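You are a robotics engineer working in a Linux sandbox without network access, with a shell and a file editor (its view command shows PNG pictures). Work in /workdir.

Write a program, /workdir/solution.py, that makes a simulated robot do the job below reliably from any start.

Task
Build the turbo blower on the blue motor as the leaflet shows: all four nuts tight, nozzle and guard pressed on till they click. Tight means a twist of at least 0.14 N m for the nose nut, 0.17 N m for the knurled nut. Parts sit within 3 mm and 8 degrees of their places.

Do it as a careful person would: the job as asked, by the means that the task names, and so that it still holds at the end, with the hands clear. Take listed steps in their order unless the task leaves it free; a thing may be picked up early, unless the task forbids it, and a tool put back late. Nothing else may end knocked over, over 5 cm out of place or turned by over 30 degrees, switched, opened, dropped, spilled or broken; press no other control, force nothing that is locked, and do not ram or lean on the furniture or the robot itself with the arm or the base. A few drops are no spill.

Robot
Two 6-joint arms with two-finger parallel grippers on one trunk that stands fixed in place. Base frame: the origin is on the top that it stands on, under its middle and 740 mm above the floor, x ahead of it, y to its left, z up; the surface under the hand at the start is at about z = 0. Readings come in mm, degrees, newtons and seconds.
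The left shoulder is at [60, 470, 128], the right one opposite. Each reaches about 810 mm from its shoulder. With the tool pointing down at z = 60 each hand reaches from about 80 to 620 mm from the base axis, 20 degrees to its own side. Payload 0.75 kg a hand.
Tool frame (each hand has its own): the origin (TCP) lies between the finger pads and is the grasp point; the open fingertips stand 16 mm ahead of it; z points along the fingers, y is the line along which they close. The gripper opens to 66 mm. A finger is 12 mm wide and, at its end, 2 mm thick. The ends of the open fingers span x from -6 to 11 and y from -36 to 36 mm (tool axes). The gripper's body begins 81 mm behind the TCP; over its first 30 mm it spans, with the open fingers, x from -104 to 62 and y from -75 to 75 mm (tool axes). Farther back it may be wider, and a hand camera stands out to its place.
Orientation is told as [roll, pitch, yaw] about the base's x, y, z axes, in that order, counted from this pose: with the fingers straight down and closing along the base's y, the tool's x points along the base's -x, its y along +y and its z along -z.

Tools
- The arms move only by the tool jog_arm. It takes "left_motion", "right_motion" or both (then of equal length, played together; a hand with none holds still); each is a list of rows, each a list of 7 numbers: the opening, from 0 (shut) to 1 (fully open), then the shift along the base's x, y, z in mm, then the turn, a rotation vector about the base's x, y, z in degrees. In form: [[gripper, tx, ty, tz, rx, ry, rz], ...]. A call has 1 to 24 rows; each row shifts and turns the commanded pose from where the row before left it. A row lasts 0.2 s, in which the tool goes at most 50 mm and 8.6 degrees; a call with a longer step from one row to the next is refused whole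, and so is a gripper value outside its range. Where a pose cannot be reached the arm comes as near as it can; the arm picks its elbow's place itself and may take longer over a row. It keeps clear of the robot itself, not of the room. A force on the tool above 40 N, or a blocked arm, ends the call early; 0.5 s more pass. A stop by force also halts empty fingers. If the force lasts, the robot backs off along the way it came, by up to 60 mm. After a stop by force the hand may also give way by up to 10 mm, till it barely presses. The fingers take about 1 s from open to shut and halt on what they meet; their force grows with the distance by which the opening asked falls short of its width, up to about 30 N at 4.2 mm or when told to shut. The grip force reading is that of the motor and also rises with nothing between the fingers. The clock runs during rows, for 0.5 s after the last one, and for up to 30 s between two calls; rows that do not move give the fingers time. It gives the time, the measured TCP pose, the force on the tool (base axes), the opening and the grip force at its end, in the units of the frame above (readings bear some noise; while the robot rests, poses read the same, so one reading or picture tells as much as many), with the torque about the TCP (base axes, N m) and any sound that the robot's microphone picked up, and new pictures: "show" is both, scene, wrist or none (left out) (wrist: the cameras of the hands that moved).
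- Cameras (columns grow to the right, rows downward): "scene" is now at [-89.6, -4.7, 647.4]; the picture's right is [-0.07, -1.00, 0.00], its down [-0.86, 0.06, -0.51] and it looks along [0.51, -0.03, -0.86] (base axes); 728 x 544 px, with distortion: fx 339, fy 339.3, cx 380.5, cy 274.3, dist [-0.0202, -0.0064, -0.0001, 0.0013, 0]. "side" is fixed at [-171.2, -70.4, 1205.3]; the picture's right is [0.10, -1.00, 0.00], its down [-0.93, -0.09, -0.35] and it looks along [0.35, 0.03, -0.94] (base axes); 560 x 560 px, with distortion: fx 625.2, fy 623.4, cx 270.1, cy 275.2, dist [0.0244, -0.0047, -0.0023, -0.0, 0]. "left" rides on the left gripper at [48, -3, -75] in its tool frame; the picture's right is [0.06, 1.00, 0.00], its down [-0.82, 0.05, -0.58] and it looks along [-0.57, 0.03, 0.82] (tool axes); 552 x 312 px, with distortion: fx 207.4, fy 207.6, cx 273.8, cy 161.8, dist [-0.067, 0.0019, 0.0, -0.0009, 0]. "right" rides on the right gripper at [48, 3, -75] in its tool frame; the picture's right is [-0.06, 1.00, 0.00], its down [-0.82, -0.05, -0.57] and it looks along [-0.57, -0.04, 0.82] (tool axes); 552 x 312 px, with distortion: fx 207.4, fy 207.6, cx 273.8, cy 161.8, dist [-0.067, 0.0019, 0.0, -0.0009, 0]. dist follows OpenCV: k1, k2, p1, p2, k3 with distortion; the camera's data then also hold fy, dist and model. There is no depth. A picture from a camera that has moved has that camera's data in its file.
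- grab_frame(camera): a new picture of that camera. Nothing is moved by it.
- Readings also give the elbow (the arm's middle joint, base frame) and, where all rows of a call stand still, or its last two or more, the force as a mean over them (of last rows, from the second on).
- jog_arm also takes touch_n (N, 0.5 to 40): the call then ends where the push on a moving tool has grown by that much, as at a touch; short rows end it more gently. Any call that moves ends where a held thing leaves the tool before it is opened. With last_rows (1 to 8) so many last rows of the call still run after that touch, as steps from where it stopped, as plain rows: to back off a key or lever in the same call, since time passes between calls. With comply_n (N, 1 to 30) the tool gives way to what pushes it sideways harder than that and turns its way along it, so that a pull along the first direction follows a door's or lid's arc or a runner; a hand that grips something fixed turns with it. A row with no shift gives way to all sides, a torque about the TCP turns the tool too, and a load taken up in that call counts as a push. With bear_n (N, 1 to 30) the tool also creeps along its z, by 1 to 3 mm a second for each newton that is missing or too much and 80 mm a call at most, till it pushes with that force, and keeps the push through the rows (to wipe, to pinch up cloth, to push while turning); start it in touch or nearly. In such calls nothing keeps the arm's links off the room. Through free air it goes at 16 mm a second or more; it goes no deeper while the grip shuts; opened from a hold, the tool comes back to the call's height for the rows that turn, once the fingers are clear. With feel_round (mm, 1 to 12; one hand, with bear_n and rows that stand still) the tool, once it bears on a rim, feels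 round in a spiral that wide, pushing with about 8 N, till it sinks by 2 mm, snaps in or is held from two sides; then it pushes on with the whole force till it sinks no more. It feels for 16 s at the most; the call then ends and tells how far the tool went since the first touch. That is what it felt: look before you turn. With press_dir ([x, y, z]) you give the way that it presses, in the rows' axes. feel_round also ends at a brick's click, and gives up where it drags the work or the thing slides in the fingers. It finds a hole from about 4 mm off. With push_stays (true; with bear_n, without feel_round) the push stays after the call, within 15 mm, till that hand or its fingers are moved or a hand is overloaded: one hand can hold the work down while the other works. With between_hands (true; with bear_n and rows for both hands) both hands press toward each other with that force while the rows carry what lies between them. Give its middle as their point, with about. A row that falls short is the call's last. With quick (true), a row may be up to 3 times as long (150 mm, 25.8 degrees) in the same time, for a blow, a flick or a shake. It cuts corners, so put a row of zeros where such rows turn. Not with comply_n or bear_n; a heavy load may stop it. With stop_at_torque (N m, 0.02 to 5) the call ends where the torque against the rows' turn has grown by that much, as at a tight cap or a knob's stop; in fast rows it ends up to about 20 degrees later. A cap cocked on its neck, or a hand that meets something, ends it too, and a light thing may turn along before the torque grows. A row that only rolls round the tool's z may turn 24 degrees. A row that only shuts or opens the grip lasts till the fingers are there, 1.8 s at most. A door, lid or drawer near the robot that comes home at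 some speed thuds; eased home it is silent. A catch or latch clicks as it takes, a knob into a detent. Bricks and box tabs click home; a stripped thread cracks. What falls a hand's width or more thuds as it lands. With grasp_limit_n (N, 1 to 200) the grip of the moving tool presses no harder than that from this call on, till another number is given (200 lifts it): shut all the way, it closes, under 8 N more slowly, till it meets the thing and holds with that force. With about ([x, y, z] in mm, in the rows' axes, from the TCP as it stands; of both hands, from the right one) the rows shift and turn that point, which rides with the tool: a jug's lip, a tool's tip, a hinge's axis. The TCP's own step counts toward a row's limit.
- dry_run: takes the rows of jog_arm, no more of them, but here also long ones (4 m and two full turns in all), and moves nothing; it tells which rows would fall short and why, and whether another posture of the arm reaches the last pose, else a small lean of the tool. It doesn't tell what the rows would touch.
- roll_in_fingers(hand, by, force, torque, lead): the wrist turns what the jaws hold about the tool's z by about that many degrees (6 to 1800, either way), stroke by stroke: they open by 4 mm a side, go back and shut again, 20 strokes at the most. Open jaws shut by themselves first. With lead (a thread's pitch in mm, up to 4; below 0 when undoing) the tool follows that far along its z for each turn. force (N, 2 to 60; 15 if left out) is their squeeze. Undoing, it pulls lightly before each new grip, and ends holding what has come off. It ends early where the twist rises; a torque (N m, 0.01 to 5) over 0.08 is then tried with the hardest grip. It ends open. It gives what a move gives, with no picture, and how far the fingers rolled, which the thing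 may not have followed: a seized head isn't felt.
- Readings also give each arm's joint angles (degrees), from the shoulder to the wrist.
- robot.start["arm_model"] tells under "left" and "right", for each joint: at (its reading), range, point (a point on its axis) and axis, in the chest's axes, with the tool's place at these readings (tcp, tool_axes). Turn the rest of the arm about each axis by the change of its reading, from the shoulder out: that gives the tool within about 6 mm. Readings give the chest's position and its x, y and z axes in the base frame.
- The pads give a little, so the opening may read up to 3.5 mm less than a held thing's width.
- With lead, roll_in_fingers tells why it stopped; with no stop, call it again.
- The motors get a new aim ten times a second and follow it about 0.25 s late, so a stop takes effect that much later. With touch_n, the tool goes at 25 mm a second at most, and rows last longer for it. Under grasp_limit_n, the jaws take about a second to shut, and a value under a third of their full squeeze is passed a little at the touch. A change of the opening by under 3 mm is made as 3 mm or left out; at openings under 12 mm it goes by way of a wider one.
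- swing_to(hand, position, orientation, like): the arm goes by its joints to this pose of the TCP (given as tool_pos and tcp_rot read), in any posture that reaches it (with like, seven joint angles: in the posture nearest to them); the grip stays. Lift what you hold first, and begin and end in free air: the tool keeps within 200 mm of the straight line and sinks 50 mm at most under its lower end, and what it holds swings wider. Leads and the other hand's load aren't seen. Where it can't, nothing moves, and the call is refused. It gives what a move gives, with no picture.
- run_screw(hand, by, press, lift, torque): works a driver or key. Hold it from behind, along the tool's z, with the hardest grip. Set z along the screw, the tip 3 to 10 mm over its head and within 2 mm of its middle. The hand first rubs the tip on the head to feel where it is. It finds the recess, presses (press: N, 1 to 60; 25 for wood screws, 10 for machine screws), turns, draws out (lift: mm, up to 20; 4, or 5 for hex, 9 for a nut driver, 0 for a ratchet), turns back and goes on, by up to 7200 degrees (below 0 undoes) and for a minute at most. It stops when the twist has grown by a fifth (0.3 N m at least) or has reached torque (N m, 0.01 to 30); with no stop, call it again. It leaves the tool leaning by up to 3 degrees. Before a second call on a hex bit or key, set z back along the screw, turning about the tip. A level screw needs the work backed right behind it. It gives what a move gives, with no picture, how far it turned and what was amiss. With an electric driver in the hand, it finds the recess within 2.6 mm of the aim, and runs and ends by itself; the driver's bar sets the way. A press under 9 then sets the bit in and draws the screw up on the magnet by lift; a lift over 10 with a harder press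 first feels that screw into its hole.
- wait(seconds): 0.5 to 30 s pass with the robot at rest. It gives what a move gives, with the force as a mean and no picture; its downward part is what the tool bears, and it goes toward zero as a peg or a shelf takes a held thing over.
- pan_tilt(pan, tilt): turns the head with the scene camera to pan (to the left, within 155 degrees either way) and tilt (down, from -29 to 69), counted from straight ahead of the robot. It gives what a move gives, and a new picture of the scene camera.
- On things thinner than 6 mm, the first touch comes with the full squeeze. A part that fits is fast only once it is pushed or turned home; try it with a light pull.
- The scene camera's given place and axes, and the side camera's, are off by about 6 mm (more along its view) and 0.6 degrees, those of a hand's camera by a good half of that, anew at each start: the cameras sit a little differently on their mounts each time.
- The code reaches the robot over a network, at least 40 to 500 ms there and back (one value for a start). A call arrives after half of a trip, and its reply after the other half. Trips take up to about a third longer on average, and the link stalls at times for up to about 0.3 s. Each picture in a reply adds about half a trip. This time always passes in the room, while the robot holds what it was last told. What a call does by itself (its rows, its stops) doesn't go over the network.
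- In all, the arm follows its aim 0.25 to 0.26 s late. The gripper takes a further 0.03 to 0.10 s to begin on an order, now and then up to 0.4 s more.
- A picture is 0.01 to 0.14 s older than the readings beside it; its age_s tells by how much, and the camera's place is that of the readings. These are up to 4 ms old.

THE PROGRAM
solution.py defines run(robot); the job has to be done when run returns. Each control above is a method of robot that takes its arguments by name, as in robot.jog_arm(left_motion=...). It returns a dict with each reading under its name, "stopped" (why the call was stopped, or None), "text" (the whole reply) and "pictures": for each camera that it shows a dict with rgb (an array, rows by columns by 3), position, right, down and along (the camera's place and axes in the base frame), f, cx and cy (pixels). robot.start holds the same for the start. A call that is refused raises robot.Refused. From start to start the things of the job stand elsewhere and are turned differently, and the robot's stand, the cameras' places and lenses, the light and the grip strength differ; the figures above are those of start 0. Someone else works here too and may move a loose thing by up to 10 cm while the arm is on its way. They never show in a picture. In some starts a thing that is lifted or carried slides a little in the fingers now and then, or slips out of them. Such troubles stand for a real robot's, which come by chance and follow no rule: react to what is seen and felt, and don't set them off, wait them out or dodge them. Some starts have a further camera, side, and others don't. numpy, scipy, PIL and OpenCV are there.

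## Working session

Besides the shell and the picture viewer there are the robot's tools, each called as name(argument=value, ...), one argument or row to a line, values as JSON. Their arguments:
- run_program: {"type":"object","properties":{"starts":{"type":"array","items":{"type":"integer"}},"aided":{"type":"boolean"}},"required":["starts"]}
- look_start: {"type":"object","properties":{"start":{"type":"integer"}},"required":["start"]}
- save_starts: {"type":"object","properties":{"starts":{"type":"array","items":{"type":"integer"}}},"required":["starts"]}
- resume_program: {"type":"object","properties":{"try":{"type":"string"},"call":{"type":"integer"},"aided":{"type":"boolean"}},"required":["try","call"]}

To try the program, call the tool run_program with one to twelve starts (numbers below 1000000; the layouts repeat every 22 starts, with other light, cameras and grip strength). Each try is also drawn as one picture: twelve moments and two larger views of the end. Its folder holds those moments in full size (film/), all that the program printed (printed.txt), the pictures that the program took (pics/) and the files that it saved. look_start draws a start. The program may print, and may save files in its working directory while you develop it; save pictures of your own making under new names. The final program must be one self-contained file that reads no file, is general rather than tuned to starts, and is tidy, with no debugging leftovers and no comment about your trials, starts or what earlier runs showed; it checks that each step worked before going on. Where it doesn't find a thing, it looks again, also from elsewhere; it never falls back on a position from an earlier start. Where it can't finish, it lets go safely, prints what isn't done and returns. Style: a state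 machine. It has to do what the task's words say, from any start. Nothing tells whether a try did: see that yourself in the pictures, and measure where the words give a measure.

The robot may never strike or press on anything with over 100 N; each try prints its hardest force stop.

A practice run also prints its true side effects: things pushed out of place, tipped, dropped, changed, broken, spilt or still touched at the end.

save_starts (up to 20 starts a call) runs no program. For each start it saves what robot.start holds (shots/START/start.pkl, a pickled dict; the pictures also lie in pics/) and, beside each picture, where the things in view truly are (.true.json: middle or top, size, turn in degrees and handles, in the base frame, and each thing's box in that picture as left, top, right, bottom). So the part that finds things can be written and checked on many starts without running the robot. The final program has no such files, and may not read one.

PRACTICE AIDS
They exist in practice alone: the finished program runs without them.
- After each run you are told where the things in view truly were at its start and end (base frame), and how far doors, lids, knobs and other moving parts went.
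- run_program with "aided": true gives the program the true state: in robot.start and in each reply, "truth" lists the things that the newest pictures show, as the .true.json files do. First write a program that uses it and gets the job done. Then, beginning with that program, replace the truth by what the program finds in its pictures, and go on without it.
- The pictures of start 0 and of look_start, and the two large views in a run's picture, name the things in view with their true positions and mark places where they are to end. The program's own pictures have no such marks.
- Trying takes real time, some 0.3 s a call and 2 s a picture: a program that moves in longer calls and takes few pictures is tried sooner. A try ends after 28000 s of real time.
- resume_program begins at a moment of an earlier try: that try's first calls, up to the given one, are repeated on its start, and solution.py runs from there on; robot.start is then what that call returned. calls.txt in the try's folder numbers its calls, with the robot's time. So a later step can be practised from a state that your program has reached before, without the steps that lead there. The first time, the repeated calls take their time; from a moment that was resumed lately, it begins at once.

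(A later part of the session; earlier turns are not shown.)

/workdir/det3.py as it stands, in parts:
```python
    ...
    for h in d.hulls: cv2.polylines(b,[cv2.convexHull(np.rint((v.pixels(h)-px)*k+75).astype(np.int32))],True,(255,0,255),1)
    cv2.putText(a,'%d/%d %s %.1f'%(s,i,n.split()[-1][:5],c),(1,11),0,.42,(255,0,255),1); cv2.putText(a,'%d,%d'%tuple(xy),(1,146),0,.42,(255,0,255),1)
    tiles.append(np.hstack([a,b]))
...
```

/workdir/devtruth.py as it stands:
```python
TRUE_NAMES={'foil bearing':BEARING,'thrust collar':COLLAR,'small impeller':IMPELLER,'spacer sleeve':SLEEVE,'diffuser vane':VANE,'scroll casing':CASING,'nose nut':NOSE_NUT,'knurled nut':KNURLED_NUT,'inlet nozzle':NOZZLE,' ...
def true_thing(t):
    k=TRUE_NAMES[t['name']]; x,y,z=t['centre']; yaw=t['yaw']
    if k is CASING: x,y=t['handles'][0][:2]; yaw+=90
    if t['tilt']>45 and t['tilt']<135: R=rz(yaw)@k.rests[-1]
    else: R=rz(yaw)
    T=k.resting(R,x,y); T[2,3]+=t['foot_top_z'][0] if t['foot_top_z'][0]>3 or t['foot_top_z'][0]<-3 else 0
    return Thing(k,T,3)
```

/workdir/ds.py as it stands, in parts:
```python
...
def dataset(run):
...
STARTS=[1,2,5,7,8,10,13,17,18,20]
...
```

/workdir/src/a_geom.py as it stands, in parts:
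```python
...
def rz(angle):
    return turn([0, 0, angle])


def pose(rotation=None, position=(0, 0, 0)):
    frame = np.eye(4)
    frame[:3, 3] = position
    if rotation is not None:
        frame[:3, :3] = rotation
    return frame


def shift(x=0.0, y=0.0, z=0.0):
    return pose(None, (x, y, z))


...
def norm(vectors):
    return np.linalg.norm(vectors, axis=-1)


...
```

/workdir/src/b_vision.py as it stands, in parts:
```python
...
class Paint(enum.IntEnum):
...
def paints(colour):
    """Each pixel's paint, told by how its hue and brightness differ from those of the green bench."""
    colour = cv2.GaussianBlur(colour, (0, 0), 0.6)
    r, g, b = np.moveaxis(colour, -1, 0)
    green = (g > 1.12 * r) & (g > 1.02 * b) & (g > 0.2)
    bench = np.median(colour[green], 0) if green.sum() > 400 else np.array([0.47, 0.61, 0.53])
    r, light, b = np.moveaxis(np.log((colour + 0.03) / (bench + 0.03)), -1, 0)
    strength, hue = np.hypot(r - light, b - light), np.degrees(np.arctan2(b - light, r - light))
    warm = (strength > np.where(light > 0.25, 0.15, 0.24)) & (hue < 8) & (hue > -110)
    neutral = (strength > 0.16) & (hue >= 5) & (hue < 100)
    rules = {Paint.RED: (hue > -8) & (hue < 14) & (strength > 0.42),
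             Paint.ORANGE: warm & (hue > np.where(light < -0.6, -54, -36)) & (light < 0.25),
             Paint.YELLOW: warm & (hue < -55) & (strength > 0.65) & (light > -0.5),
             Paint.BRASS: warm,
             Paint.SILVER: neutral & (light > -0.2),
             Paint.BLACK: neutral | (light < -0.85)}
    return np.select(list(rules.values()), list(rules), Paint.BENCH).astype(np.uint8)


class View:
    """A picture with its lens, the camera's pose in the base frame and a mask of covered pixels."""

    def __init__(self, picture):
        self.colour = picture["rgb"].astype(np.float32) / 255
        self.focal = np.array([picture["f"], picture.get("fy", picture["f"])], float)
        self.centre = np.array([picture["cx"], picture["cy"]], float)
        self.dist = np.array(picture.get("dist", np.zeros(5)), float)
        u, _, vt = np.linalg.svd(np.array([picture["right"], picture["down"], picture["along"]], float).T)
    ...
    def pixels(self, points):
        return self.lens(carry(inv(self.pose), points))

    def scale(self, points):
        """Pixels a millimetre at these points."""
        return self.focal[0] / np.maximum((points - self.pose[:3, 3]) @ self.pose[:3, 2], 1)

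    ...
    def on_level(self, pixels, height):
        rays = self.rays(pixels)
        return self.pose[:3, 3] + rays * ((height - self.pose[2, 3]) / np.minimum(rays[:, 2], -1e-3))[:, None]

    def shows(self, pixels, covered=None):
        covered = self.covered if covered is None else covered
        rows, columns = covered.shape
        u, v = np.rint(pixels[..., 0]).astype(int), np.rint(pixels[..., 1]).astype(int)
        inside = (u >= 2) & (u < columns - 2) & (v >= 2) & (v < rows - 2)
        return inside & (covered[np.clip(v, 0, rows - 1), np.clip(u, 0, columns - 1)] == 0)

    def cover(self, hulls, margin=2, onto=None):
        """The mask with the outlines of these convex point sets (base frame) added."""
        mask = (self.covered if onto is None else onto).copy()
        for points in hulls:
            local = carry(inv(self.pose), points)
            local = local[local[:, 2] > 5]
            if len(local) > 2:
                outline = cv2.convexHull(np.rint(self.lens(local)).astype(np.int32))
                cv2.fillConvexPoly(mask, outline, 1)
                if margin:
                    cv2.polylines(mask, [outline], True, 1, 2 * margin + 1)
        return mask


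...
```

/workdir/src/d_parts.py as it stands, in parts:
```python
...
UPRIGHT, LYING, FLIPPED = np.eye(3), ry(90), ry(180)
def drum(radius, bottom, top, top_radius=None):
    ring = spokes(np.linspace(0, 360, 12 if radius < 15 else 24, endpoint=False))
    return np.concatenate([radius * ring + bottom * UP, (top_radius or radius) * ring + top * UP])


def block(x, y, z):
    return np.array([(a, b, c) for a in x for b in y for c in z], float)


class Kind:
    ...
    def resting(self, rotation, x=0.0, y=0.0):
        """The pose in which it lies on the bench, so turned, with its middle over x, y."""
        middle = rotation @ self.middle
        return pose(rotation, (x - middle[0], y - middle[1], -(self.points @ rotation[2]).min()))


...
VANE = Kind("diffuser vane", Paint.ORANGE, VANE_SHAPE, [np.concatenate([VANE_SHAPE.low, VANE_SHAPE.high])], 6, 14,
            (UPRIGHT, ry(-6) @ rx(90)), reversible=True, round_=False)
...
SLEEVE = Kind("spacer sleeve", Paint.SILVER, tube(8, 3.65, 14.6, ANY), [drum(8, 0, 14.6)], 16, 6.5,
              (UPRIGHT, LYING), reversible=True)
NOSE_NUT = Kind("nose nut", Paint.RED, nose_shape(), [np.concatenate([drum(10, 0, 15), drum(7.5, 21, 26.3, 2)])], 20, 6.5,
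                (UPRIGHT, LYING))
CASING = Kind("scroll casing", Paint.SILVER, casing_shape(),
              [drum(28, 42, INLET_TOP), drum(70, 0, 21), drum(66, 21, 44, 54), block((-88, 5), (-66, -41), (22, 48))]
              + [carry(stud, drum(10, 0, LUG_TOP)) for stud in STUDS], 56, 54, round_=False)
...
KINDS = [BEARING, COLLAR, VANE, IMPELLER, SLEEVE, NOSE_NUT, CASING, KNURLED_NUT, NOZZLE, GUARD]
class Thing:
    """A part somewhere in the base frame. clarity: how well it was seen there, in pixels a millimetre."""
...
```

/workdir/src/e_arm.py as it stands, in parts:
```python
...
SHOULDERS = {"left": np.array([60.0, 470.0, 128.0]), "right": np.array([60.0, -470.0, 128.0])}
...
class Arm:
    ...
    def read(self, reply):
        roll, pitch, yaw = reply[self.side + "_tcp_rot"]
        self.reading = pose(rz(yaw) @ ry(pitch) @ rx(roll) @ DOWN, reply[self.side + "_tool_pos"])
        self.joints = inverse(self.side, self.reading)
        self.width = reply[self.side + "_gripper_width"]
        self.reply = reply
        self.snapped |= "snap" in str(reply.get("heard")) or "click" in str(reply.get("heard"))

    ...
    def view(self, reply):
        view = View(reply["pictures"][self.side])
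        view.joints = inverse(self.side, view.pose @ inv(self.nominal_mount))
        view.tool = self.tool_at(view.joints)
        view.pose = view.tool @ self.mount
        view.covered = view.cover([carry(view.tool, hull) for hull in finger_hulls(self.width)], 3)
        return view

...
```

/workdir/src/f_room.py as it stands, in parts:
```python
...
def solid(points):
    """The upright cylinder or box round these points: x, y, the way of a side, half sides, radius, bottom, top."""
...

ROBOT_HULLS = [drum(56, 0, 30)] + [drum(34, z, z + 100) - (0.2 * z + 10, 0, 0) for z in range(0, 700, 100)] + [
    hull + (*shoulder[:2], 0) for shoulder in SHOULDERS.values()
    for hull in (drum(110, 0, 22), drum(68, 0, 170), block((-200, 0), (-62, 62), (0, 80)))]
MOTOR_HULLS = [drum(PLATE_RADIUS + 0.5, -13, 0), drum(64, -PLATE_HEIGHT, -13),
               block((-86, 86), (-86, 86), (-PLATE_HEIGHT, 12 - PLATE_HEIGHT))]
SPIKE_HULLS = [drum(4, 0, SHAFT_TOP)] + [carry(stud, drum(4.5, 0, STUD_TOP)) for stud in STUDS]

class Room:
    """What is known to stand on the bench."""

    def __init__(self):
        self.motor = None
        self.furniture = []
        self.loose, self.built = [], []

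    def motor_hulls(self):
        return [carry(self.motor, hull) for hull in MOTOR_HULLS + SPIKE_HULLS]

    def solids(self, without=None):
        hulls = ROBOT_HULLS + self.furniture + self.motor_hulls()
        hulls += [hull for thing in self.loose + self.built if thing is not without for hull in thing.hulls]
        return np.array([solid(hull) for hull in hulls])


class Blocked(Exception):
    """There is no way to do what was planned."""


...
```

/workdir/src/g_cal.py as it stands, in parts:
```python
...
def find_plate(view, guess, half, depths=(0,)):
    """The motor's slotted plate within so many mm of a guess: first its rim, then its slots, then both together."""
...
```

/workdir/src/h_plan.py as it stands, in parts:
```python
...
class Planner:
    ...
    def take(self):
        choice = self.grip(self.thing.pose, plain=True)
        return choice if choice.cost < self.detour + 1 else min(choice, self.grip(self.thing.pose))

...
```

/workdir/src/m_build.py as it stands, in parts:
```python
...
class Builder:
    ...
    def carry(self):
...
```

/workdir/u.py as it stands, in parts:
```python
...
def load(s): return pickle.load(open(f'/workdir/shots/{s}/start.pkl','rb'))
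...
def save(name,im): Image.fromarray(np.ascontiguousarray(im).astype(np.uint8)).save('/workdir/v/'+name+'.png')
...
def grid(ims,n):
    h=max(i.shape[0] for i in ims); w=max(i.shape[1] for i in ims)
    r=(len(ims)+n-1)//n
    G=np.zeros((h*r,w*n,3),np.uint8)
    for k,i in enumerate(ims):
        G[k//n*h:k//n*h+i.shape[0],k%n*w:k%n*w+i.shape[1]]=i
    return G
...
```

View /workdir/v/a.png

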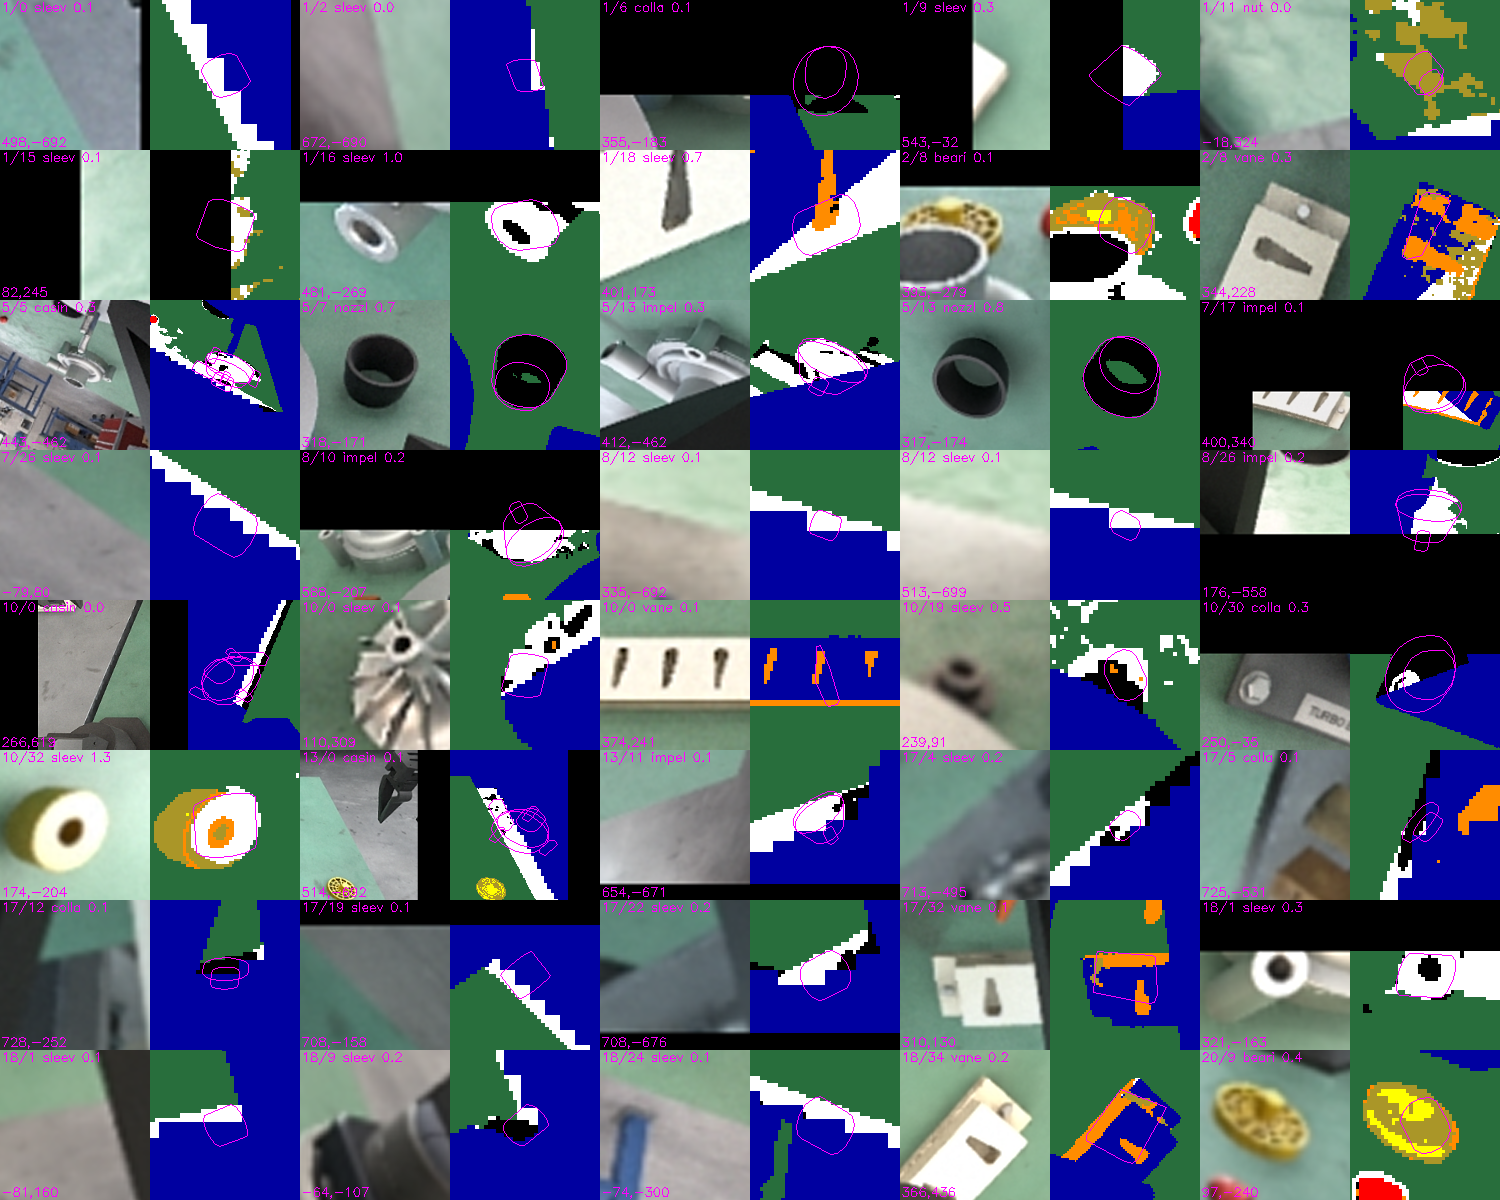

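```bash
cd /workdir && python - <<'EOF'
p='/workdir/src/b_vision.py'; s=open(p).read()
a=s.index('    warm = (strength > np.where'); b=s.index('class View:')
s=s[:a]+'''    bright = light > 0.25
    rules = {Paint.RED: (strength > 0.45) & (hue > -8) & (hue < 14),
             Paint.ORANGE: (strength > 0.42) & (hue < 0) & (hue > np.where(light < -0.6, -54, -36)) & ~bright,
             Paint.YELLOW: (strength > 0.65) & (hue < -55) & (hue > -110) & (light > -0.5),
             Paint.BRASS: (strength > np.where(bright, 0.2, 0.26)) & (hue < np.where(bright, -8, -24)) & (hue > -110),
             Paint.BENCH: ((strength < 0.16) | ((strength < 0.27) & ((hue < -24) | (hue > 100)))) & (light > -0.85),
             Paint.SILVER: light > -0.2}
    return np.select(list(rules.values()), list(rules), Paint.BLACK).astype(np.uint8)


'''+s[b:]
open(p,'w').write(s)
EOF
cat > src/j_find.py <<'EOF'
# ---------------------------------------------------------------- finding the loose parts by their paint and outline

LIKENESS = {  # for a part of each paint, how much a pixel of each paint speaks for it
    Paint.SILVER: (-0.7, -0.12, 1, 0.6, -0.5, -0.3, -0.2, -0.5),
    Paint.BLACK: (-0.8, -0.12, 0.1, 1, -0.5, -0.5, -0.5, -0.5),
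    Paint.RED: (-1, -0.12, -0.2, -0.2, 1, 0.3, -0.5, -0.5),
    Paint.ORANGE: (-1, -0.12, -0.2, 0.1, 0.3, 1, 0.3, -0.5),
    Paint.BRASS: (-1, -0.12, 0.5, 0.3, -0.5, 0.1, 1, 0.5),
    Paint.YELLOW: (-0.3, -0.12, -0.3, 0, -0.5, 0.2, 0.7, 1)}
GREYS = (Paint.SILVER, Paint.BLACK)
BORDER = 5


def silhouette(view, kind, frame):
    """How much of each pixel a part covers, in a piece of the picture with a border; and that piece's first pixel."""
    outlines = [view.pixels(carry(frame, hull)) for hull in kind.hulls]
    corner = np.floor(np.concatenate(outlines).min(0)).astype(int) - BORDER
    size = np.ceil(np.concatenate(outlines).max(0)).astype(int) - corner + BORDER + 1
    fine = np.zeros(3 * size[::-1], np.float32)
    for outline in outlines:
        cv2.fillConvexPoly(fine, cv2.convexHull(np.rint(3 * (outline - corner) + 1).astype(np.int32)), 1)
    return cv2.resize(fine, tuple(size), interpolation=cv2.INTER_AREA), corner


def window(paint, corner, shape):
    """A piece of a picture's paints; what lies outside the picture is hidden."""
    return cv2.warpAffine(paint, np.array([[1.0, 0, -corner[0]], [0, 1, -corner[1]]]), tuple(map(int, shape[::-1])),
                          flags=cv2.INTER_NEAREST, borderValue=int(Paint.HIDDEN))


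def best_cover(view, paint, kind, frame, reach):
    """Shift a part by up to so many pixels till it best covers its own paint: the score and the pose."""
    mask, corner = silhouette(view, kind, frame)
    evidence = np.float32(LIKENESS[kind.paint])[window(paint, corner - reach, np.add(mask.shape, 2 * reach))]
    sums = cv2.matchTemplate(evidence, mask, cv2.TM_CCORR)
    offset = np.argwhere(sums >= sums.max() - 0.01)
    offset = offset[len(offset) // 2][::-1] - reach
    middle = carry(frame, kind.middle)
    return sums.max(), shift(*view.on_level(view.pixels(middle) + offset, middle[2])[0] - middle) @ frame


def best_part(view, paint, kinds, blob, level):
    """The kind and pose that best explain a blob of pixels."""
    centre, half = blob.mean(0), np.ptp(blob, axis=0).max() / 2
    guesses = []
    for kind, rest in [(kind, rest) for kind in kinds for rest in kind.rests]:
        spot = view.on_level(centre, level + carry(kind.resting(rest), kind.middle)[2])[0]
        size = kind.radius * view.scale(spot)
        if 0.06 * size ** 2 < len(blob) < 25 * size ** 2 and size < 260:
            for yaw in range(0, 360, 360 if kind.round and rest is UPRIGHT else 15):
                frame = shift(z=level) @ kind.resting(rz(yaw) @ rest, *spot[:2])
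                score, frame = best_cover(view, paint, kind, frame, int(np.clip(half - size, 0, 90) + 0.8 * size + 2))
                odds = 1 if rest is UPRIGHT or kind in (VANE, NOSE_NUT) else 0.8
                guesses.append((odds * score, odds, kind, frame))
    finals = []
    for _, odds, kind, frame in sorted(guesses, key=lambda guess: -guess[0])[:5]:
        score, frame = best_cover(view, paint, kind, frame, 4)
        finals.append((odds * score, Thing(kind, frame)))
    return max(finals, key=lambda final: final[0], default=(0, None))[1]


def looks_of(view, paint, thing):
    """What a picture has of a thing: the share of it in sight, how well that is filled, and the bench's share around it."""
    mask, corner = silhouette(view, thing.kind, thing.pose)
    piece = window(paint, corner, mask.shape)
    near, far = (cv2.dilate(mask, np.ones((2 * by + 1,) * 2)) > 0.5 for by in (1, BORDER - 1))
    seen = mask * (piece != Paint.HIDDEN)
    fill = (np.take(LIKENESS[thing.kind.paint], piece) * seen).sum() / (seen.sum() + 1e-6)
    return seen.sum() / mask.sum(), fill, np.mean(piece[far & ~near] == Paint.BENCH)


def sight_parts(view, paint, level=0.0, kinds=KINDS):
    """The parts that rest on a level, from a picture's paints in which all that is not loose is hidden."""
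    paint, blobs, things = paint.copy(), [], []
    for own in {kind.paint for kind in kinds}:
        count, labels, stats, centres = cv2.connectedComponentsWithStats((paint == own).astype(np.uint8))
        areas = stats[:, 4] / view.scale(view.on_level(centres, level + 10)) ** 2
        blobs += [(areas[i], own, np.argwhere(labels == i)[:, ::-1]) for i in range(1, count)
                  if stats[i, 4] > 5 and 35 < areas[i] < 40000]
    for _, own, blob in sorted(blobs, key=lambda entry: -entry[0]):
        least = max(5, 0.15 * len(blob))
        while len(blob := blob[paint[blob[:, 1], blob[:, 0]] == own]) > least:
            thing = best_part(view, paint, [kind for kind in kinds if LIKENESS[kind.paint][own] >= 0.5], blob, level)
            if thing is None:
                break
            shown, fill, apart = thing.stats = looks_of(view, paint, thing)
            grey = own in GREYS
            if shown < (0.6 if grey else 0.25) or apart < (0.55 if grey else 0.2) or fill < (0.35 if grey else 0.5):
                break
            thing.clarity = view.scale(thing.middle) * shown ** 2
            things.append(thing)
            paint[view.cover(thing.hulls, 1, onto=0 * view.covered) > 0] = Paint.HIDDEN
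    return things


def find_white(view, paint, length, depth, open_behind):
    """A white strip that lies roughly along y with the bench around it, or with none behind it: a score and its pose."""
    step, rim = 2.5, 16
    places = np.stack(np.meshgrid(np.arange(150, 720, step), np.arange(-400, 700, step), 6.0, indexing="ij"), -1)[:, :, 0]
    laid = cv2.remap(paint, view.pixels(places).astype(np.float32), None, cv2.INTER_NEAREST, borderValue=int(Paint.HIDDEN))
    rows, columns = int(0.3 * length / step), int((length / 2 + 2 * rim) / step)
    evidence = np.pad(np.float32((-1, 0, 1, 0, 0, 0, 0, 0))[laid], [(rows, rows), (columns, columns)])
    local = step * np.moveaxis(np.mgrid[-rows:rows + 1, -columns:columns + 1], 0, -1)
    finds = []
    for yaw in np.arange(-24.0, 25):
        x, y = np.moveaxis(local @ rz(yaw)[:2, :2], -1, 0)
        inside = (np.abs(x) < depth / 2) & (np.abs(y) < length / 2)
        near = (x > -depth / 2 - rim) & (x < depth / 2 + rim * (not open_behind)) & (np.abs(y) < length / 2 + rim)
        sums = cv2.matchTemplate(evidence, np.float32(2 * inside - 1) * near, cv2.TM_CCORR) / near.sum()
        finds.append((sums.max(), pose(rz(yaw), places[np.unravel_index(sums.argmax(), sums.shape)] * (1, 1, 0))))
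    return max(finds, key=lambda find: find[0])


def doubt_of(thing):
    """How many mm off a thing's place may be."""
    return 7 + min(3 / (thing.clarity + 1e-6), 12) + 0.1 * thing.kind.radius


def bench_paints(room, view):
    """A picture's paints with all hidden that cannot be a loose part on the bench."""
    paint = paints(view.colour)
    rows, columns = paint.shape
    x, y, _ = view.on_level(np.mgrid[2:columns:4, 2:rows:4].T.reshape(-1, 2), 15).T
    beyond = ((x < -90) | (x > 690) | (np.abs(y) > 680)).reshape(len(range(2, rows, 4)), -1)
    hidden = cv2.resize(beyond.astype(np.uint8), (columns, rows), interpolation=cv2.INTER_NEAREST) | view.covered
    hidden = view.cover(room.screens(), 2, onto=hidden)
    behind = view.cover(room.fixtures(), 2, onto=hidden)
    paint[(hidden > 0) | ((behind > 0) & (paint < Paint.RED))] = Paint.HIDDEN
    return paint


def take_stock(room, view, held=None):
    """Bring the list of loose parts up to date from a picture; return those that it shows."""
    paint = bench_paints(room, view)
    found = sight_parts(view, paint)
    shown = []
    for new in sorted(found, key=lambda thing: -thing.kind.radius):
        alike = [old for old in room.loose if old.kind.paint is new.kind.paint and abs(old.kind.radius - new.kind.radius) < 3
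                 and old not in shown and old is not held]
        old = min(alike, key=lambda old: norm(old.middle - new.middle), default=None)
        if old and norm(old.middle - new.middle) < doubt_of(old) + doubt_of(new):
            if new.clarity > 0.8 * old.clarity or norm(old.middle - new.middle) > doubt_of(new):
                old.kind, old.pose, old.clarity = new.kind, new.pose, new.clarity
            shown.append(old)
    for old in [thing for thing in room.loose if thing not in shown and thing is not held]:
        if 0.3 < view.scale(old.middle) < 4:
            reach = int(doubt_of(old) * view.scale(old.middle))
            ghost = Thing(old.kind, best_cover(view, paint, old.kind, old.pose, reach)[1])
            in_sight, fill, _ = looks_of(view, paint, ghost)
            if in_sight > 0.8 and fill < 0:
                room.loose.remove(old)
    for new in sorted(found, key=lambda thing: -thing.kind.radius):
        bigger = [hull for old in room.loose if old.kind.radius > new.kind.radius + 3
                  and LIKENESS[old.kind.paint][new.kind.paint] >= 0.5 for hull in old.hulls]
        covered = view.cover(bigger, int(8 * view.scale(new.middle)), onto=0 * view.covered)
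        if not any(old.pose is new.pose for old in shown) and new.clarity > 0.05 and view.shows(view.pixels(new.middle), covered):
            if all(norm(old.middle - new.middle) > doubt_of(new) or old.kind.paint is not new.kind.paint for old in shown):
                room.loose.append(new)
                shown.append(new)
    return shown
EOF
python - <<'EOF'
p='/workdir/src/f_room.py'; s=open(p).read()
a=s.index('class Room:'); b=s.index('class Blocked')
s=s[:a]+'''RACK_HULL = block((-23, 23), (-126, 126), (0, 10))
LEAFLET_HULL = np.concatenate([block((x,), (-214, 214), (z,)) for x, z in ((0, 0), (134, 270), (196, 0))])
LEAFLET_STAIRS = [block((134 * low / 270, 196), (-214, 214), (0, low + 30)) for low in range(0, 270, 30)]


class Room:
    """What is known to stand on the bench."""

    def __init__(self):
        self.motor = self.rack = self.leaflet = None
        self.loose, self.built = [], []

    def screens(self):
        """What hides the bench and has no loose part in front of it."""
        return ([carry(self.motor, MOTOR_HULLS[0]), carry(self.leaflet, LEAFLET_HULL)]
                + [hull for thing in self.built for hull in thing.hulls])

    def fixtures(self):
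        return ROBOT_HULLS + [carry(self.motor, hull) for hull in MOTOR_HULLS + SPIKE_HULLS] + [carry(self.rack, RACK_HULL)]

    def solids(self, without=None):
        hulls = self.fixtures() + [carry(self.leaflet, hull) for hull in LEAFLET_STAIRS]
        hulls += [hull for thing in self.loose + self.built if thing is not without for hull in thing.hulls]
        return np.array([solid(hull) for hull in hulls])


'''+s[b:]
open(p,'w').write(s)
EOF
cat > det1.py <<'EOF'
from ds import *
import time,collections
from multiprocessing import Pool
def prep(s):
    V,cal=dataset('23_%d'%s); v=V[0]; room=Room(); room.motor=cal['motor']
    f=find_plate(v,cal['motor'],24,(-10,0,10)); d=cal['motor'][:3,3]-f.pose[:3,3]; v.pose=shift(*d)@v.pose
    p=paints(v.colour); M=[carry(cal['motor'],h) for h in MOTOR_HULLS+SPIKE_HULLS]
    p[v.cover(M+ROBOT_HULLS,1)>0]=Paint.HIDDEN
    sl,L=find_white(v,p,420,30,True); room.leaflet=L@shift(-12)
    p[v.cover([carry(room.leaflet,LEAFLET_HULL)],2)>0]=Paint.HIDDEN
    sr,room.rack=find_white(v,p,250,50,False)
    for v in V: v.paint=bench_paints(room,v)
    return V,room
def one(s):
    V,room=prep(s); out=[]; T={}
    for i,v in enumerate(V):
        t=time.process_time(); before=list(room.loose); D=take_stock(room,v); dt=time.process_time()-t
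        TT={(t['name'],tuple(t['centre'])):true_thing(t) for t in v.truth}
        for k in list(T):
            if k[0] not in('diffuser vane','knurled nut') and any(x[0]==k[0] for x in TT): del T[k]
        T.update(TT)
        out.append((i,v.cam,bool(v.close),dt,[(d.kind.name,d.pose,d.clarity,d.stats,d not in before) for d in room.loose],[(t.kind.name,t.pose) for t in T.values()],[(d.kind.name,d.pose) for d in before if d not in room.loose]))
    return s,out
if __name__=='__main__':
    with Pool(2) as P: R=P.map(one,STARTS)
    pickle.dump(R,open('det1.pkl','wb'))
EOF
cat > det2.py <<'EOF'
from ds import *
import collections
K={k.name:k for k in KINDS}; R=pickle.load(open('det1.pkl','rb')); FP=[]; ts=[]
sh=lambda t:(t.kind.name.split()[-1],*t.middle[:2].round().astype(int).tolist())
for s,out in R:
    ex=[Thing(K[n],p) for n,p,*_ in out[0][4] if n in('nozzle','guard')]; lastcal=max(o[0] for o in out if not o[2])
    for i,cam,close,dt,D,T,G in out:
        ts.append(dt); T=[Thing(K[n],p) for n,p in T]; T+=[e for e in ex if not any(t.kind is e.kind for t in T)]; hit=set(); fp=[]; wrong=[]
        def match(d):
            j=min(range(len(T)),key=lambda j:norm(T[j].middle-d.middle)+99*(T[j].kind.paint!=d.kind.paint)); t=T[j]; e=norm((t.middle-d.middle)[:2])
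            return None if e>20 or t.kind.paint!=d.kind.paint or abs(t.kind.radius-d.kind.radius)>4 else j
        for n,p,c,st,new in D:
            d=Thing(K[n],p); j=match(d)
            if j is None or j in hit:
                fp.append(sh(d))
                if new: FP.append((s,i,n,np.round(d.middle[:2]).tolist(),round(c,2),np.round(st,2).tolist()))
            else:
                hit.add(j)
                if T[j].kind is not d.kind or T[j].upright!=d.upright: wrong.append((*sh(d),d.upright,round(c,1)))
        for n,p in G:
            if match(Thing(K[n],p)) is not None and match(Thing(K[n],p)) not in hit: print('   ',s,i,'wrongly removed',sh(Thing(K[n],p)))
        if i in(0,lastcal,len(out)-1): print(s,i,'miss',*[sh(t) for j,t in enumerate(T) if j not in hit],'| false',*fp,'| wrong',*wrong)
print('time',np.mean(ts),np.max(ts))
print(len(FP),collections.Counter(f[2] for f in FP)); pickle.dump(FP,open('fp.pkl','wb'))
EOF
time python det1.py && python det2.py | sed "s/np.True_/U/g;s/np.False_/L/g;s/np.float64//g;s/'//g"
```

```text
1 0 miss (vane, 428, 5) (nut, 124, -84) (nut, 73, -107) (nut, 106, -215) | false | wrong
    1 8 wrongly removed (vane, 491, 46)
    1 11 wrongly removed (nozzle, 295, -571)
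    1 18 wrongly removed (vane, 235, 221)
1 20 miss (nozzle, 295, -571) | false (sleeve, 226, 243) (sleeve, 246, 240) (sleeve, 229, 479) (bearing, 287, -270) (sleeve, 103, 123) (sleeve, 71, 182) (sleeve, 127, 197) (impeller, 28, 93) (sleeve, 159, 177) | wrong
1 34 miss (casing, 285, -271) (nozzle, 295, -571) | false (casing, 371, -247) (sleeve, 226, 243) (sleeve, 246, 240) (bearing, 287, -270) (impeller, 28, 93) (sleeve, 171, 107) (impeller, 387, 338) | wrong
2 0 miss (impeller, -37, 239) (vane, 92, 44) | false | wrong (sleeve, 472, 227, L, (0.5))
2 20 miss | false (impeller, 57, -274) | wrong (sleeve, 468, 225, L, (0.5))
2 36 miss | false (impeller, 57, -274) | wrong
5 0 miss (collar, 121, 98) (sleeve, 445, 306) (vane, 420, -6) (vane, 430, -75) (nut, 467, -16) | false | wrong (bearing, 231, 53, U, (0.4))
    5 4 wrongly removed (sleeve, 453, 311)
5 20 miss (vane, 420, -6) (sleeve, 445, 306) | false | wrong
    5 32 wrongly removed (sleeve, 450, 305)
5 34 miss (sleeve, 445, 306) | false (vane, 448, 163) (nut, 667, -645) | wrong
7 0 miss (collar, 20, 152) (sleeve, 519, 107) (vane, 372, 198) (nut, 461, 66) | false | wrong (vane, 495, 133, L, (0.1)) (bearing, 223, 131, U, (0.3))
7 20 miss | false | wrong (sleeve, 524, 102, L, (0.6))
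7 33 miss | false | wrong (sleeve, 524, 102, L, (0.6))
8 0 miss (impeller, 40, 129) (sleeve, 387, -200) (vane, 79, 257) | false | wrong (nut, 435, 34, U, (0.2))
    8 15 wrongly removed (nut, 351, -393)
8 20 miss (casing, 579, -222) | false (casing, 597, -248) | wrong
    8 23 wrongly removed (sleeve, 386, -207)
    8 29 wrongly removed (vane, 526, -112)
8 36 miss | false | wrong
10 0 miss (impeller, 116, 287) (sleeve, 135, -121) (vane, 431, -85) | false | wrong
    10 10 wrongly removed (nut, 319, -438)
10 20 miss | false (impeller, 182, -522) (sleeve, 36, 55) (sleeve, 35, 238) (sleeve, -35, 225) | wrong (bearing, 409, -509, U, (0.6))
    10 32 wrongly removed (nozzle, 198, -504)
10 36 miss (nozzle, 198, -504) | false (impeller, 182, -522) (sleeve, 36, 55) (vane, -104, -266) | wrong
13 0 miss (nut, 107, 103) (nut, 430, -75) | false | wrong (nut, 226, 195, U, (0.5))
13 20 miss | false (sleeve, 440, 390) (sleeve, 271, -240) | wrong
13 36 miss | false (sleeve, 440, 390) (sleeve, 271, -240) | wrong (sleeve, 174, -24, L, (1.3))
17 0 miss (collar, 361, 53) (sleeve, 374, -14) (vane, 129, 250) (vane, 172, 139) (vane, 157, -75) (vane, 100, -80) (vane, 101, -143) | false | wrong (vane, 224, 46, L, (0.1))
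17 20 miss (nozzle, 107, -339) | false (sleeve, -19, 285) | wrong
17 36 miss (nozzle, 107, -339) | false (nut, 658, -689) (sleeve, 228, 570) | wrong
18 0 miss | false | wrong
18 20 miss (nut, 166, -348) | false (bearing, 194, -328) (sleeve, 28, 273) (sleeve, 11, 202) (sleeve, 22, 317) | wrong
18 35 miss | false (sleeve, 28, 273) (sleeve, 11, 202) (vane, -97, -56) (vane, -100, -90) | wrong
20 0 miss (vane, 59, 135) (vane, 466, 106) | false | wrong (sleeve, 336, 388, L, (0.5))
20 20 miss | false | wrong (sleeve, 329, 387, L, (0.6))
20 33 miss (casing, 448, -182) | false (casing, 460, -127) | wrong
time 0.45456403733704737 1.0920201659999975
37 Counter({spacer sleeve: 27, impeller: 4, diffuser vane: 3, nose nut: 2, foil bearing: 1})
numpy/_core/fromnumeric.py:3860: RuntimeWarning: Mean of empty slice.
  return _methods._mean(a, axis=axis, dtype=dtype,
numpy/_core/_methods.py:144: RuntimeWarning: invalid value encountered in scalar divide
  ret = ret.dtype.type(ret / rcount)
numpy/_core/fromnumeric.py:3860: RuntimeWarning: Mean of empty slice.
  return _methods._mean(a, axis=axis, dtype=dtype,
numpy/_core/_methods.py:144: RuntimeWarning: invalid value encountered in scalar divide
  ret = ret.dtype.type(ret / rcount)

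real	1m43.222s
user	2m54.191s
sys	0m0.636s
```

```bash
cd /workdir && cat > det4.py <<'EOF'
from det1 import *
K={k.name:k for k in KINDS}; R=dict(pickle.load(open('det1.pkl','rb'))); FP=pickle.load(open('fp.pkl','rb'))
PAL=np.array([(40,110,60),(0,0,160),(255,255,255),(0,0,0),(255,0,0),(255,140,0),(170,150,40),(255,255,0)],np.uint8)
def tile(v,d,label,S=120):
    px=v.pixels(d.middle); r=int(d.kind.radius*v.scale(d.middle)*1.6+8); k=S/2/r
    M=np.array([[k,0,S/2-k*px[0]],[0,k,S/2-k*px[1]]]); a=cv2.warpAffine((v.colour*255).astype(np.uint8),M,(S,S),flags=cv2.INTER_CUBIC); b=cv2.warpAffine(PAL[v.paint],M,(S,S),flags=cv2.INTER_NEAREST)
    for h in d.hulls: cv2.polylines(b,[cv2.convexHull(np.rint((v.pixels(h)-px)*k+S/2).astype(np.int32))],True,(255,0,255),1)
    cv2.putText(a,label,(1,11),0,.4,(255,0,255),1); cv2.putText(a,'%.2f %.2f %.2f'%looks_of(v,v.paint,d),(1,S-4),0,.4,(255,0,255),1)
    return np.hstack([a,b])
if __name__=='__main__':
  tiles=[]; t2=[]
  for s in STARTS:
    V,room=prep(s); v=V[0]; D=[Thing(K[n],p) for n,p,*_ in R[s][0][4]]
    for n,p in R[s][0][5]:
        t=Thing(K[n],p)
        if not any(d.kind.paint==t.kind.paint and norm(d.middle-t.middle)<20 for d in D):
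            t.pose=best_cover(v,v.paint,t.kind,t.pose,4)[1]
            if looks_of(v,v.paint,t)[0]>.3: tiles.append(tile(v,t,'%d %s'%(s,n.split()[-1])))
    for f in FP:
        if f[0]==s:
            d=[Thing(K[a],p) for a,p,*_ in R[s][f[1]][4] if a==f[2] and np.round(Thing(K[a],p).middle[:2]).tolist()==f[3]][0]; t2.append(tile(V[f[1]],d,'%d/%d %s'%(s,f[1],f[2].split()[-1])))
  save('a',np.vstack([grid(tiles[:30],6),np.zeros((20,1440,3),np.uint8)+255,grid(t2[:36],6)]))
EOF
python det4.py 2>/dev/null
```

```text
(no output)
```

View /workdir/v/a.png

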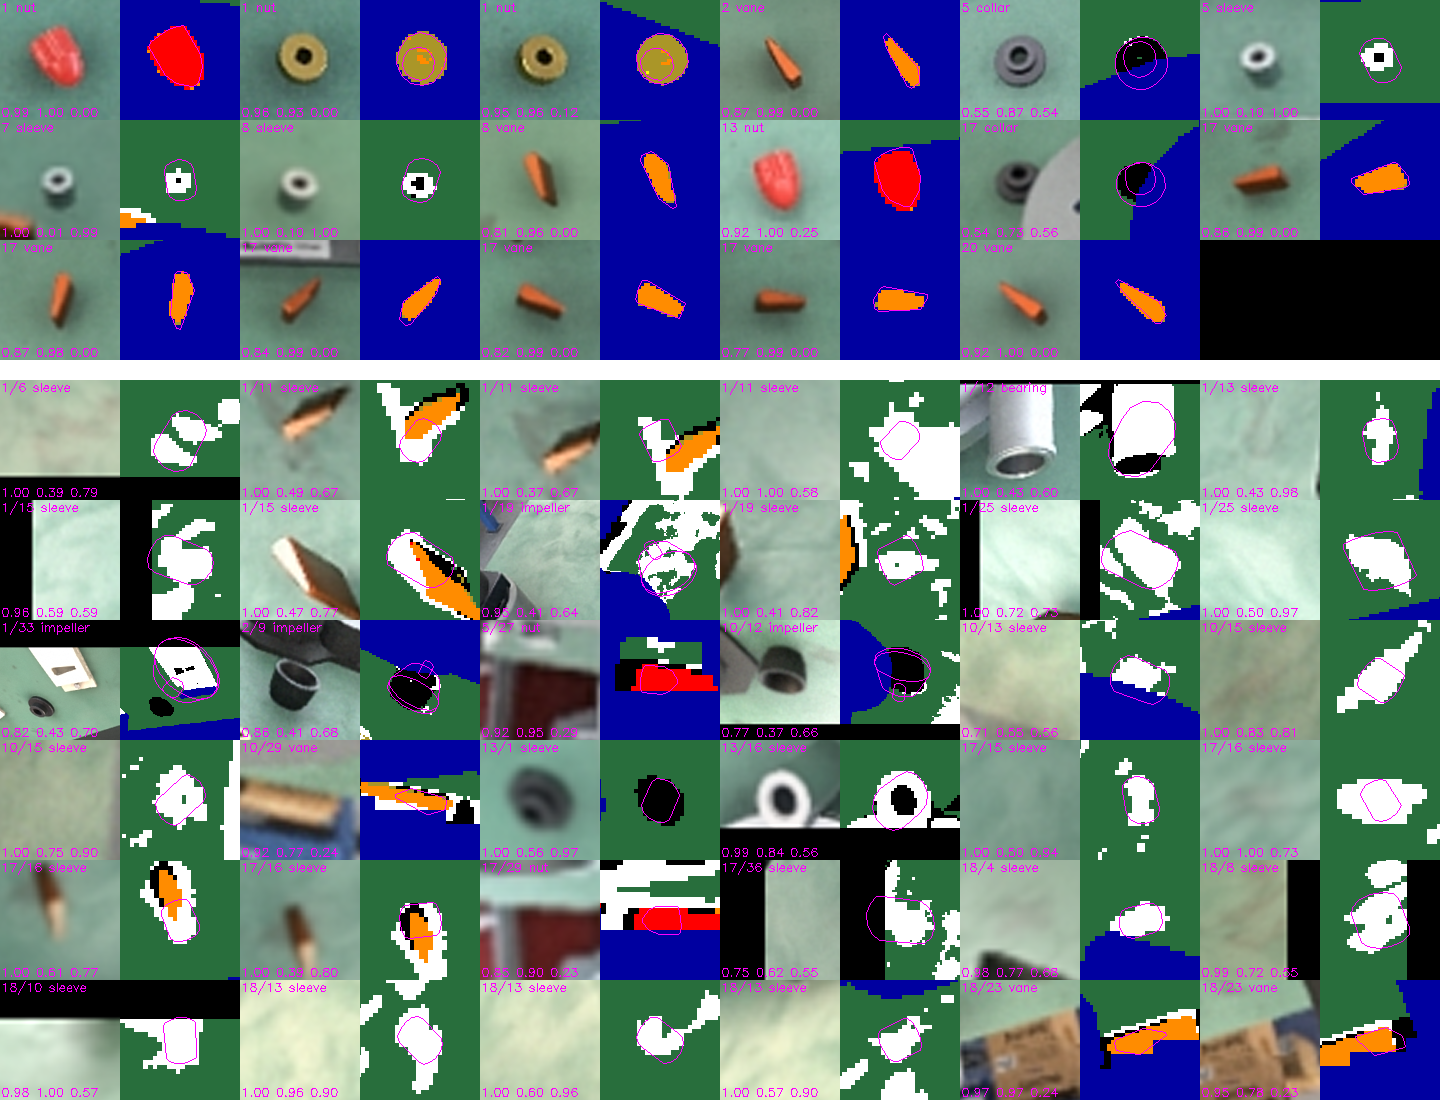

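```bash
cd /workdir && python - <<'EOF'
p='/workdir/src/b_vision.py'; s=open(p).read()
s=s.replace('''    bright = light > 0.25
''','''    bright = light > 0.25
    even = cv2.morphologyEx(light, cv2.MORPH_GRADIENT, np.ones((9, 9))) < 0.2
''').replace('''Paint.BENCH: ((strength < 0.16) | ((strength < 0.27) & ((hue < -24) | (hue > 100)))) & (light > -0.85),''','''Paint.BENCH: (strength < np.select([(hue < -24) | (hue > 100), even], [0.27, 0.22], 0.15)) & (light > -0.85),''')
s=s.replace('''            local = local[local[:, 2] > 5]
            if len(local) > 2:''','''            local = local[local[:, 2] > 5]
            if len(local) > 2:''')
open(p,'w').write(s)
p='/workdir/src/f_room.py'; s=open(p).read()
a=s.index('ROBOT_HULLS ='); b=s.index('MOTOR_HULLS =')
s=s[:a]+'''TRUNK_HULLS = [drum(34, z, z + 100) - (0.2 * z + 10, 0, 0) for z in range(0, 700, 100)]
ROBOT_HULLS = [drum(56, 0, 30), *TRUNK_HULLS[:2]] + [
    hull + (*shoulder[:2], 0) for shoulder in SHOULDERS.values()
    for hull in (drum(110, 0, 22), drum(68, 0, 170), block((-200, 0), (-62, 62), (0, 80)))]
'''+s[b:]
s=s.replace("hulls = self.fixtures() + [carry","hulls = self.fixtures() + TRUNK_HULLS[2:] + [carry")
open(p,'w').write(s)
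p='/workdir/src/j_find.py'; s=open(p).read()
s=s.replace('''    outlines = [view.pixels(carry(frame, hull)) for hull in kind.hulls]
''','''    mirrors_the_bench = kind is SLEEVE and frame[2, 2] > 0.9
    outlines = [view.pixels(carry(frame, hull)) for hull in ([drum(7.6, 14, 14.6)] if mirrors_the_bench else kind.hulls)]
''')
a=s.index('def looks_of'); b=s.index('def find_white')
s=s[:a]+'''class Looks:
    """What a picture has of a thing: the share of it in sight, how well its paint fills that, the share of bare bench
    in it and around it, and the contrast there."""

    def __init__(self, view, paint, thing):
        mask, corner = silhouette(view, thing.kind, thing.pose)
        piece = window(paint, corner, mask.shape)
        near, far = (cv2.dilate(mask, np.ones((2 * by + 1,) * 2)) > 0.5 * mask.max() for by in (1, BORDER - 1))
        seen = mask * (piece != Paint.HIDDEN)
        self.shown = seen.sum() / mask.sum()
        self.fill = (np.take(LIKENESS[thing.kind.paint], piece) * seen).sum() / (seen.sum() + 1e-6)
        self.bare = mask[piece == Paint.BENCH].sum() / mask.sum()
        self.apart = np.mean(piece[far & ~near] == Paint.BENCH)
        light = window(view.colour[..., 1], corner, mask.shape)[near & (piece != Paint.HIDDEN)]
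        self.contrast = np.ptp(np.log(np.percentile(light, (4, 96)) + 0.03)) if light.size else 0.0
        if thing.kind.paint in GREYS:
            self.credible = self.shown > 0.55 and self.apart > 0.55 and self.fill > 0.35 and self.contrast > 0.4
        else:
            self.credible = self.shown > 0.25 and self.apart > 0.2 and self.fill > 0.55


def sight_parts(view, paint, level=0.0):
    """The parts that rest on a level, from a picture's paints in which all that is not loose is hidden."""
    paint, blobs, things = paint.copy(), [], []
    for own in LIKENESS:
        count, labels, stats, centres = cv2.connectedComponentsWithStats((paint == own).astype(np.uint8))
        scales = view.scale(view.on_level(centres, level + 10))
        blobs += [(area, own, np.argwhere(labels == i)[:, ::-1]) for i, area in enumerate(stats[:, 4] / scales ** 2)
                  if i and stats[i, 4] > 5 and 35 < area < 40000 and scales[i] > 0.3]
    for _, own, blob in sorted(blobs, key=lambda entry: (entry[1] in GREYS and entry[0] < 900, -entry[0])):
        kinds = [kind for kind in KINDS if LIKENESS[kind.paint][own] >= (1 if own is Paint.BLACK else 0.5)]
        least = max(5, 0.15 * len(blob))
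        while len(blob := blob[paint[blob[:, 1], blob[:, 0]] == own]) > least:
            thing = best_part(view, paint, kinds, blob, level)
            looks = thing and Looks(view, paint, thing)
            if not thing or not looks.credible:
                break
            thing.clarity, thing.stats = view.scale(thing.middle) * looks.shown ** 2, (looks.shown, looks.fill, looks.apart, looks.contrast)
            things.append(thing)
            paint[view.cover(thing.hulls, 2, onto=0 * view.covered) > 0] = Paint.HIDDEN
    return things


'''+s[b:]
s=s.replace("((x < -90) | (x > 690) | (np.abs(y) > 680))","((x < -80) | (x > 680) | (np.abs(y) > 640))")
s=s.replace('''        if 0.3 < view.scale(old.middle) < 4:''','''        if 0.35 < view.scale(old.middle) < 4:''')
s=s.replace('''            in_sight, fill, _ = looks_of(view, paint, ghost)
            if in_sight > 0.8 and fill < 0:''','''            if Looks(view, paint, ghost).bare > (0.45 if old.kind is CASING else 0.8):''')
open(p,'w').write(s)
EOF
sed -i "s/'%.2f %.2f %.2f'%looks_of(v,v.paint,d)/'%.1f %.1f %.1f %.1f'%looks_of(v,v.paint,d)/" det4.py
sed -i "s/^def tile/def looks_of(v,p,d): l=Looks(v,p,d); return l.shown,l.fill,l.apart,l.contrast\ndef tile/" det4.py
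python det1.py && python det2.py | sed "s/np.True_/U/g;s/np.False_/L/g;s/np.float64//g;s/'//g;s/, / /g" && python det4.py
```

```text
1 0 miss (vane 428 5) | false | wrong
1 20 miss | false (impeller 236 220) (impeller 256 330) (sleeve 126 198) | wrong
1 34 miss (casing 285 -271) | false (casing 371 -247) (impeller 236 220) (impeller 256 330) (sleeve 126 198) | wrong
2 0 miss | false | wrong
2 20 miss | false (impeller 60 -271) | wrong
2 36 miss | false (impeller 60 -271) | wrong
5 0 miss (vane 420 -6) (vane 430 -75) (nut 467 -16) | false | wrong (vane 461 187 L (0.4)) (bearing 231 53 U (0.4))
    5 9 wrongly removed (casing 446 -424)
5 20 miss (vane 434 139) (vane 420 -6) | false (vane 453 161) (sleeve 288 502) | wrong
    5 28 wrongly removed (casing 435 -422)
5 34 miss (casing 431 -422) | false (vane 448 163) (sleeve 288 502) | wrong
7 0 miss (vane 372 198) (nut 461 66) | false | wrong (vane 495 133 L (0.1)) (bearing 46 -79 U (0.5)) (bearing 223 131 U (0.3))
7 20 miss | false | wrong
    7 23 wrongly removed (casing 476 -131)
7 33 miss (casing 476 -125) | false | wrong
8 0 miss | false | wrong (nut 435 34 U (0.2))
8 20 miss (casing 579 -222) | false (casing 588 -249) | wrong
    8 29 wrongly removed (vane 526 -112)
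8 36 miss | false | wrong
10 0 miss (vane 431 -85) | false | wrong
    10 10 wrongly removed (nut 319 -438)
10 20 miss | false (sleeve 438 -283) (sleeve 275 144) | wrong (bearing 403 -509 U (0.6)) (sleeve 128 -120 L (0.9))
    10 34 wrongly removed (casing 540 -302)
10 36 miss (casing 547 -295) | false (sleeve 438 -283) (sleeve 275 144) (vane -103 -266) | wrong
13 0 miss (nut 430 -75) | false | wrong
    13 18 wrongly removed (casing 315 -313)
13 20 miss (casing 319 -297) | false | wrong
    13 26 wrongly removed (casing 314 -296)
13 36 miss (casing 319 -297) | false | wrong
17 0 miss (collar 361 53) (impeller 393 383) (sleeve 374 -14) | false | wrong
17 20 miss | false (nozzle 379 367) | wrong
    17 25 wrongly removed (casing 391 -221)
17 36 miss (casing 397 -219) | false (nozzle 379 367) | wrong
18 0 miss | false | wrong
18 20 miss | false | wrong (bearing 167 -356 U (0.7)) (bearing 407 -348 U (0.5))
18 35 miss | false (vane -90 -82) (bearing 177 -315) | wrong (sleeve 327 -77 L (1.4))
20 0 miss (vane 466 106) | false | wrong
20 20 miss | false | wrong (sleeve 332 384 L (0.4))
20 33 miss (casing 448 -182) | false (casing 460 -127) | wrong
time 0.3592653898077993 1.191437221
10 Counter({spacer sleeve: 4 impeller: 3 diffuser vane: 2 foil bearing: 1})
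```

```bash
cd /workdir && cat > det5.py <<'EOF'
from det4 import *
tiles=[]; cache={}
for a in sys.argv[1:]:
    s,i,k,x,y=a.split(','); s=int(s); i=int(i)
    if s not in cache: cache={s:prep(s)[0]}
    v=cache[s][i]; C=[Thing(K[n],p) for o in R[s][max(i-1,0):i+1] for n,p,*_ in o[4]+o[5]]
    t=min([c for c in C if k in c.kind.name],key=lambda c:norm(c.middle[:2]-(float(x),float(y))))
    t.pose=best_cover(v,v.paint,t.kind,t.pose,int(12*v.scale(t.middle)))[1]; tiles.append(tile(v,t,a+' %.2f'%Looks(v,v.paint,t).bare,190))
save('a',grid(tiles,4))
EOF
python det5.py 1,20,impeller,236,220 1,19,impeller,256,330 2,9,impeller,60,-271 5,9,casing,446,-424 5,28,casing,435,-422 5,0,vane,461,187 7,23,casing,476,-131 8,29,vane,526,-112 10,10,knurled,319,-438 10,34,casing,540,-302 13,18,casing,315,-313 13,26,casing,315,-313 17,0,impeller,393,383 17,0,sleeve,374,-14 17,25,casing,391,-221 18,35,sleeve,327,-77
```

```text
(no output)
```

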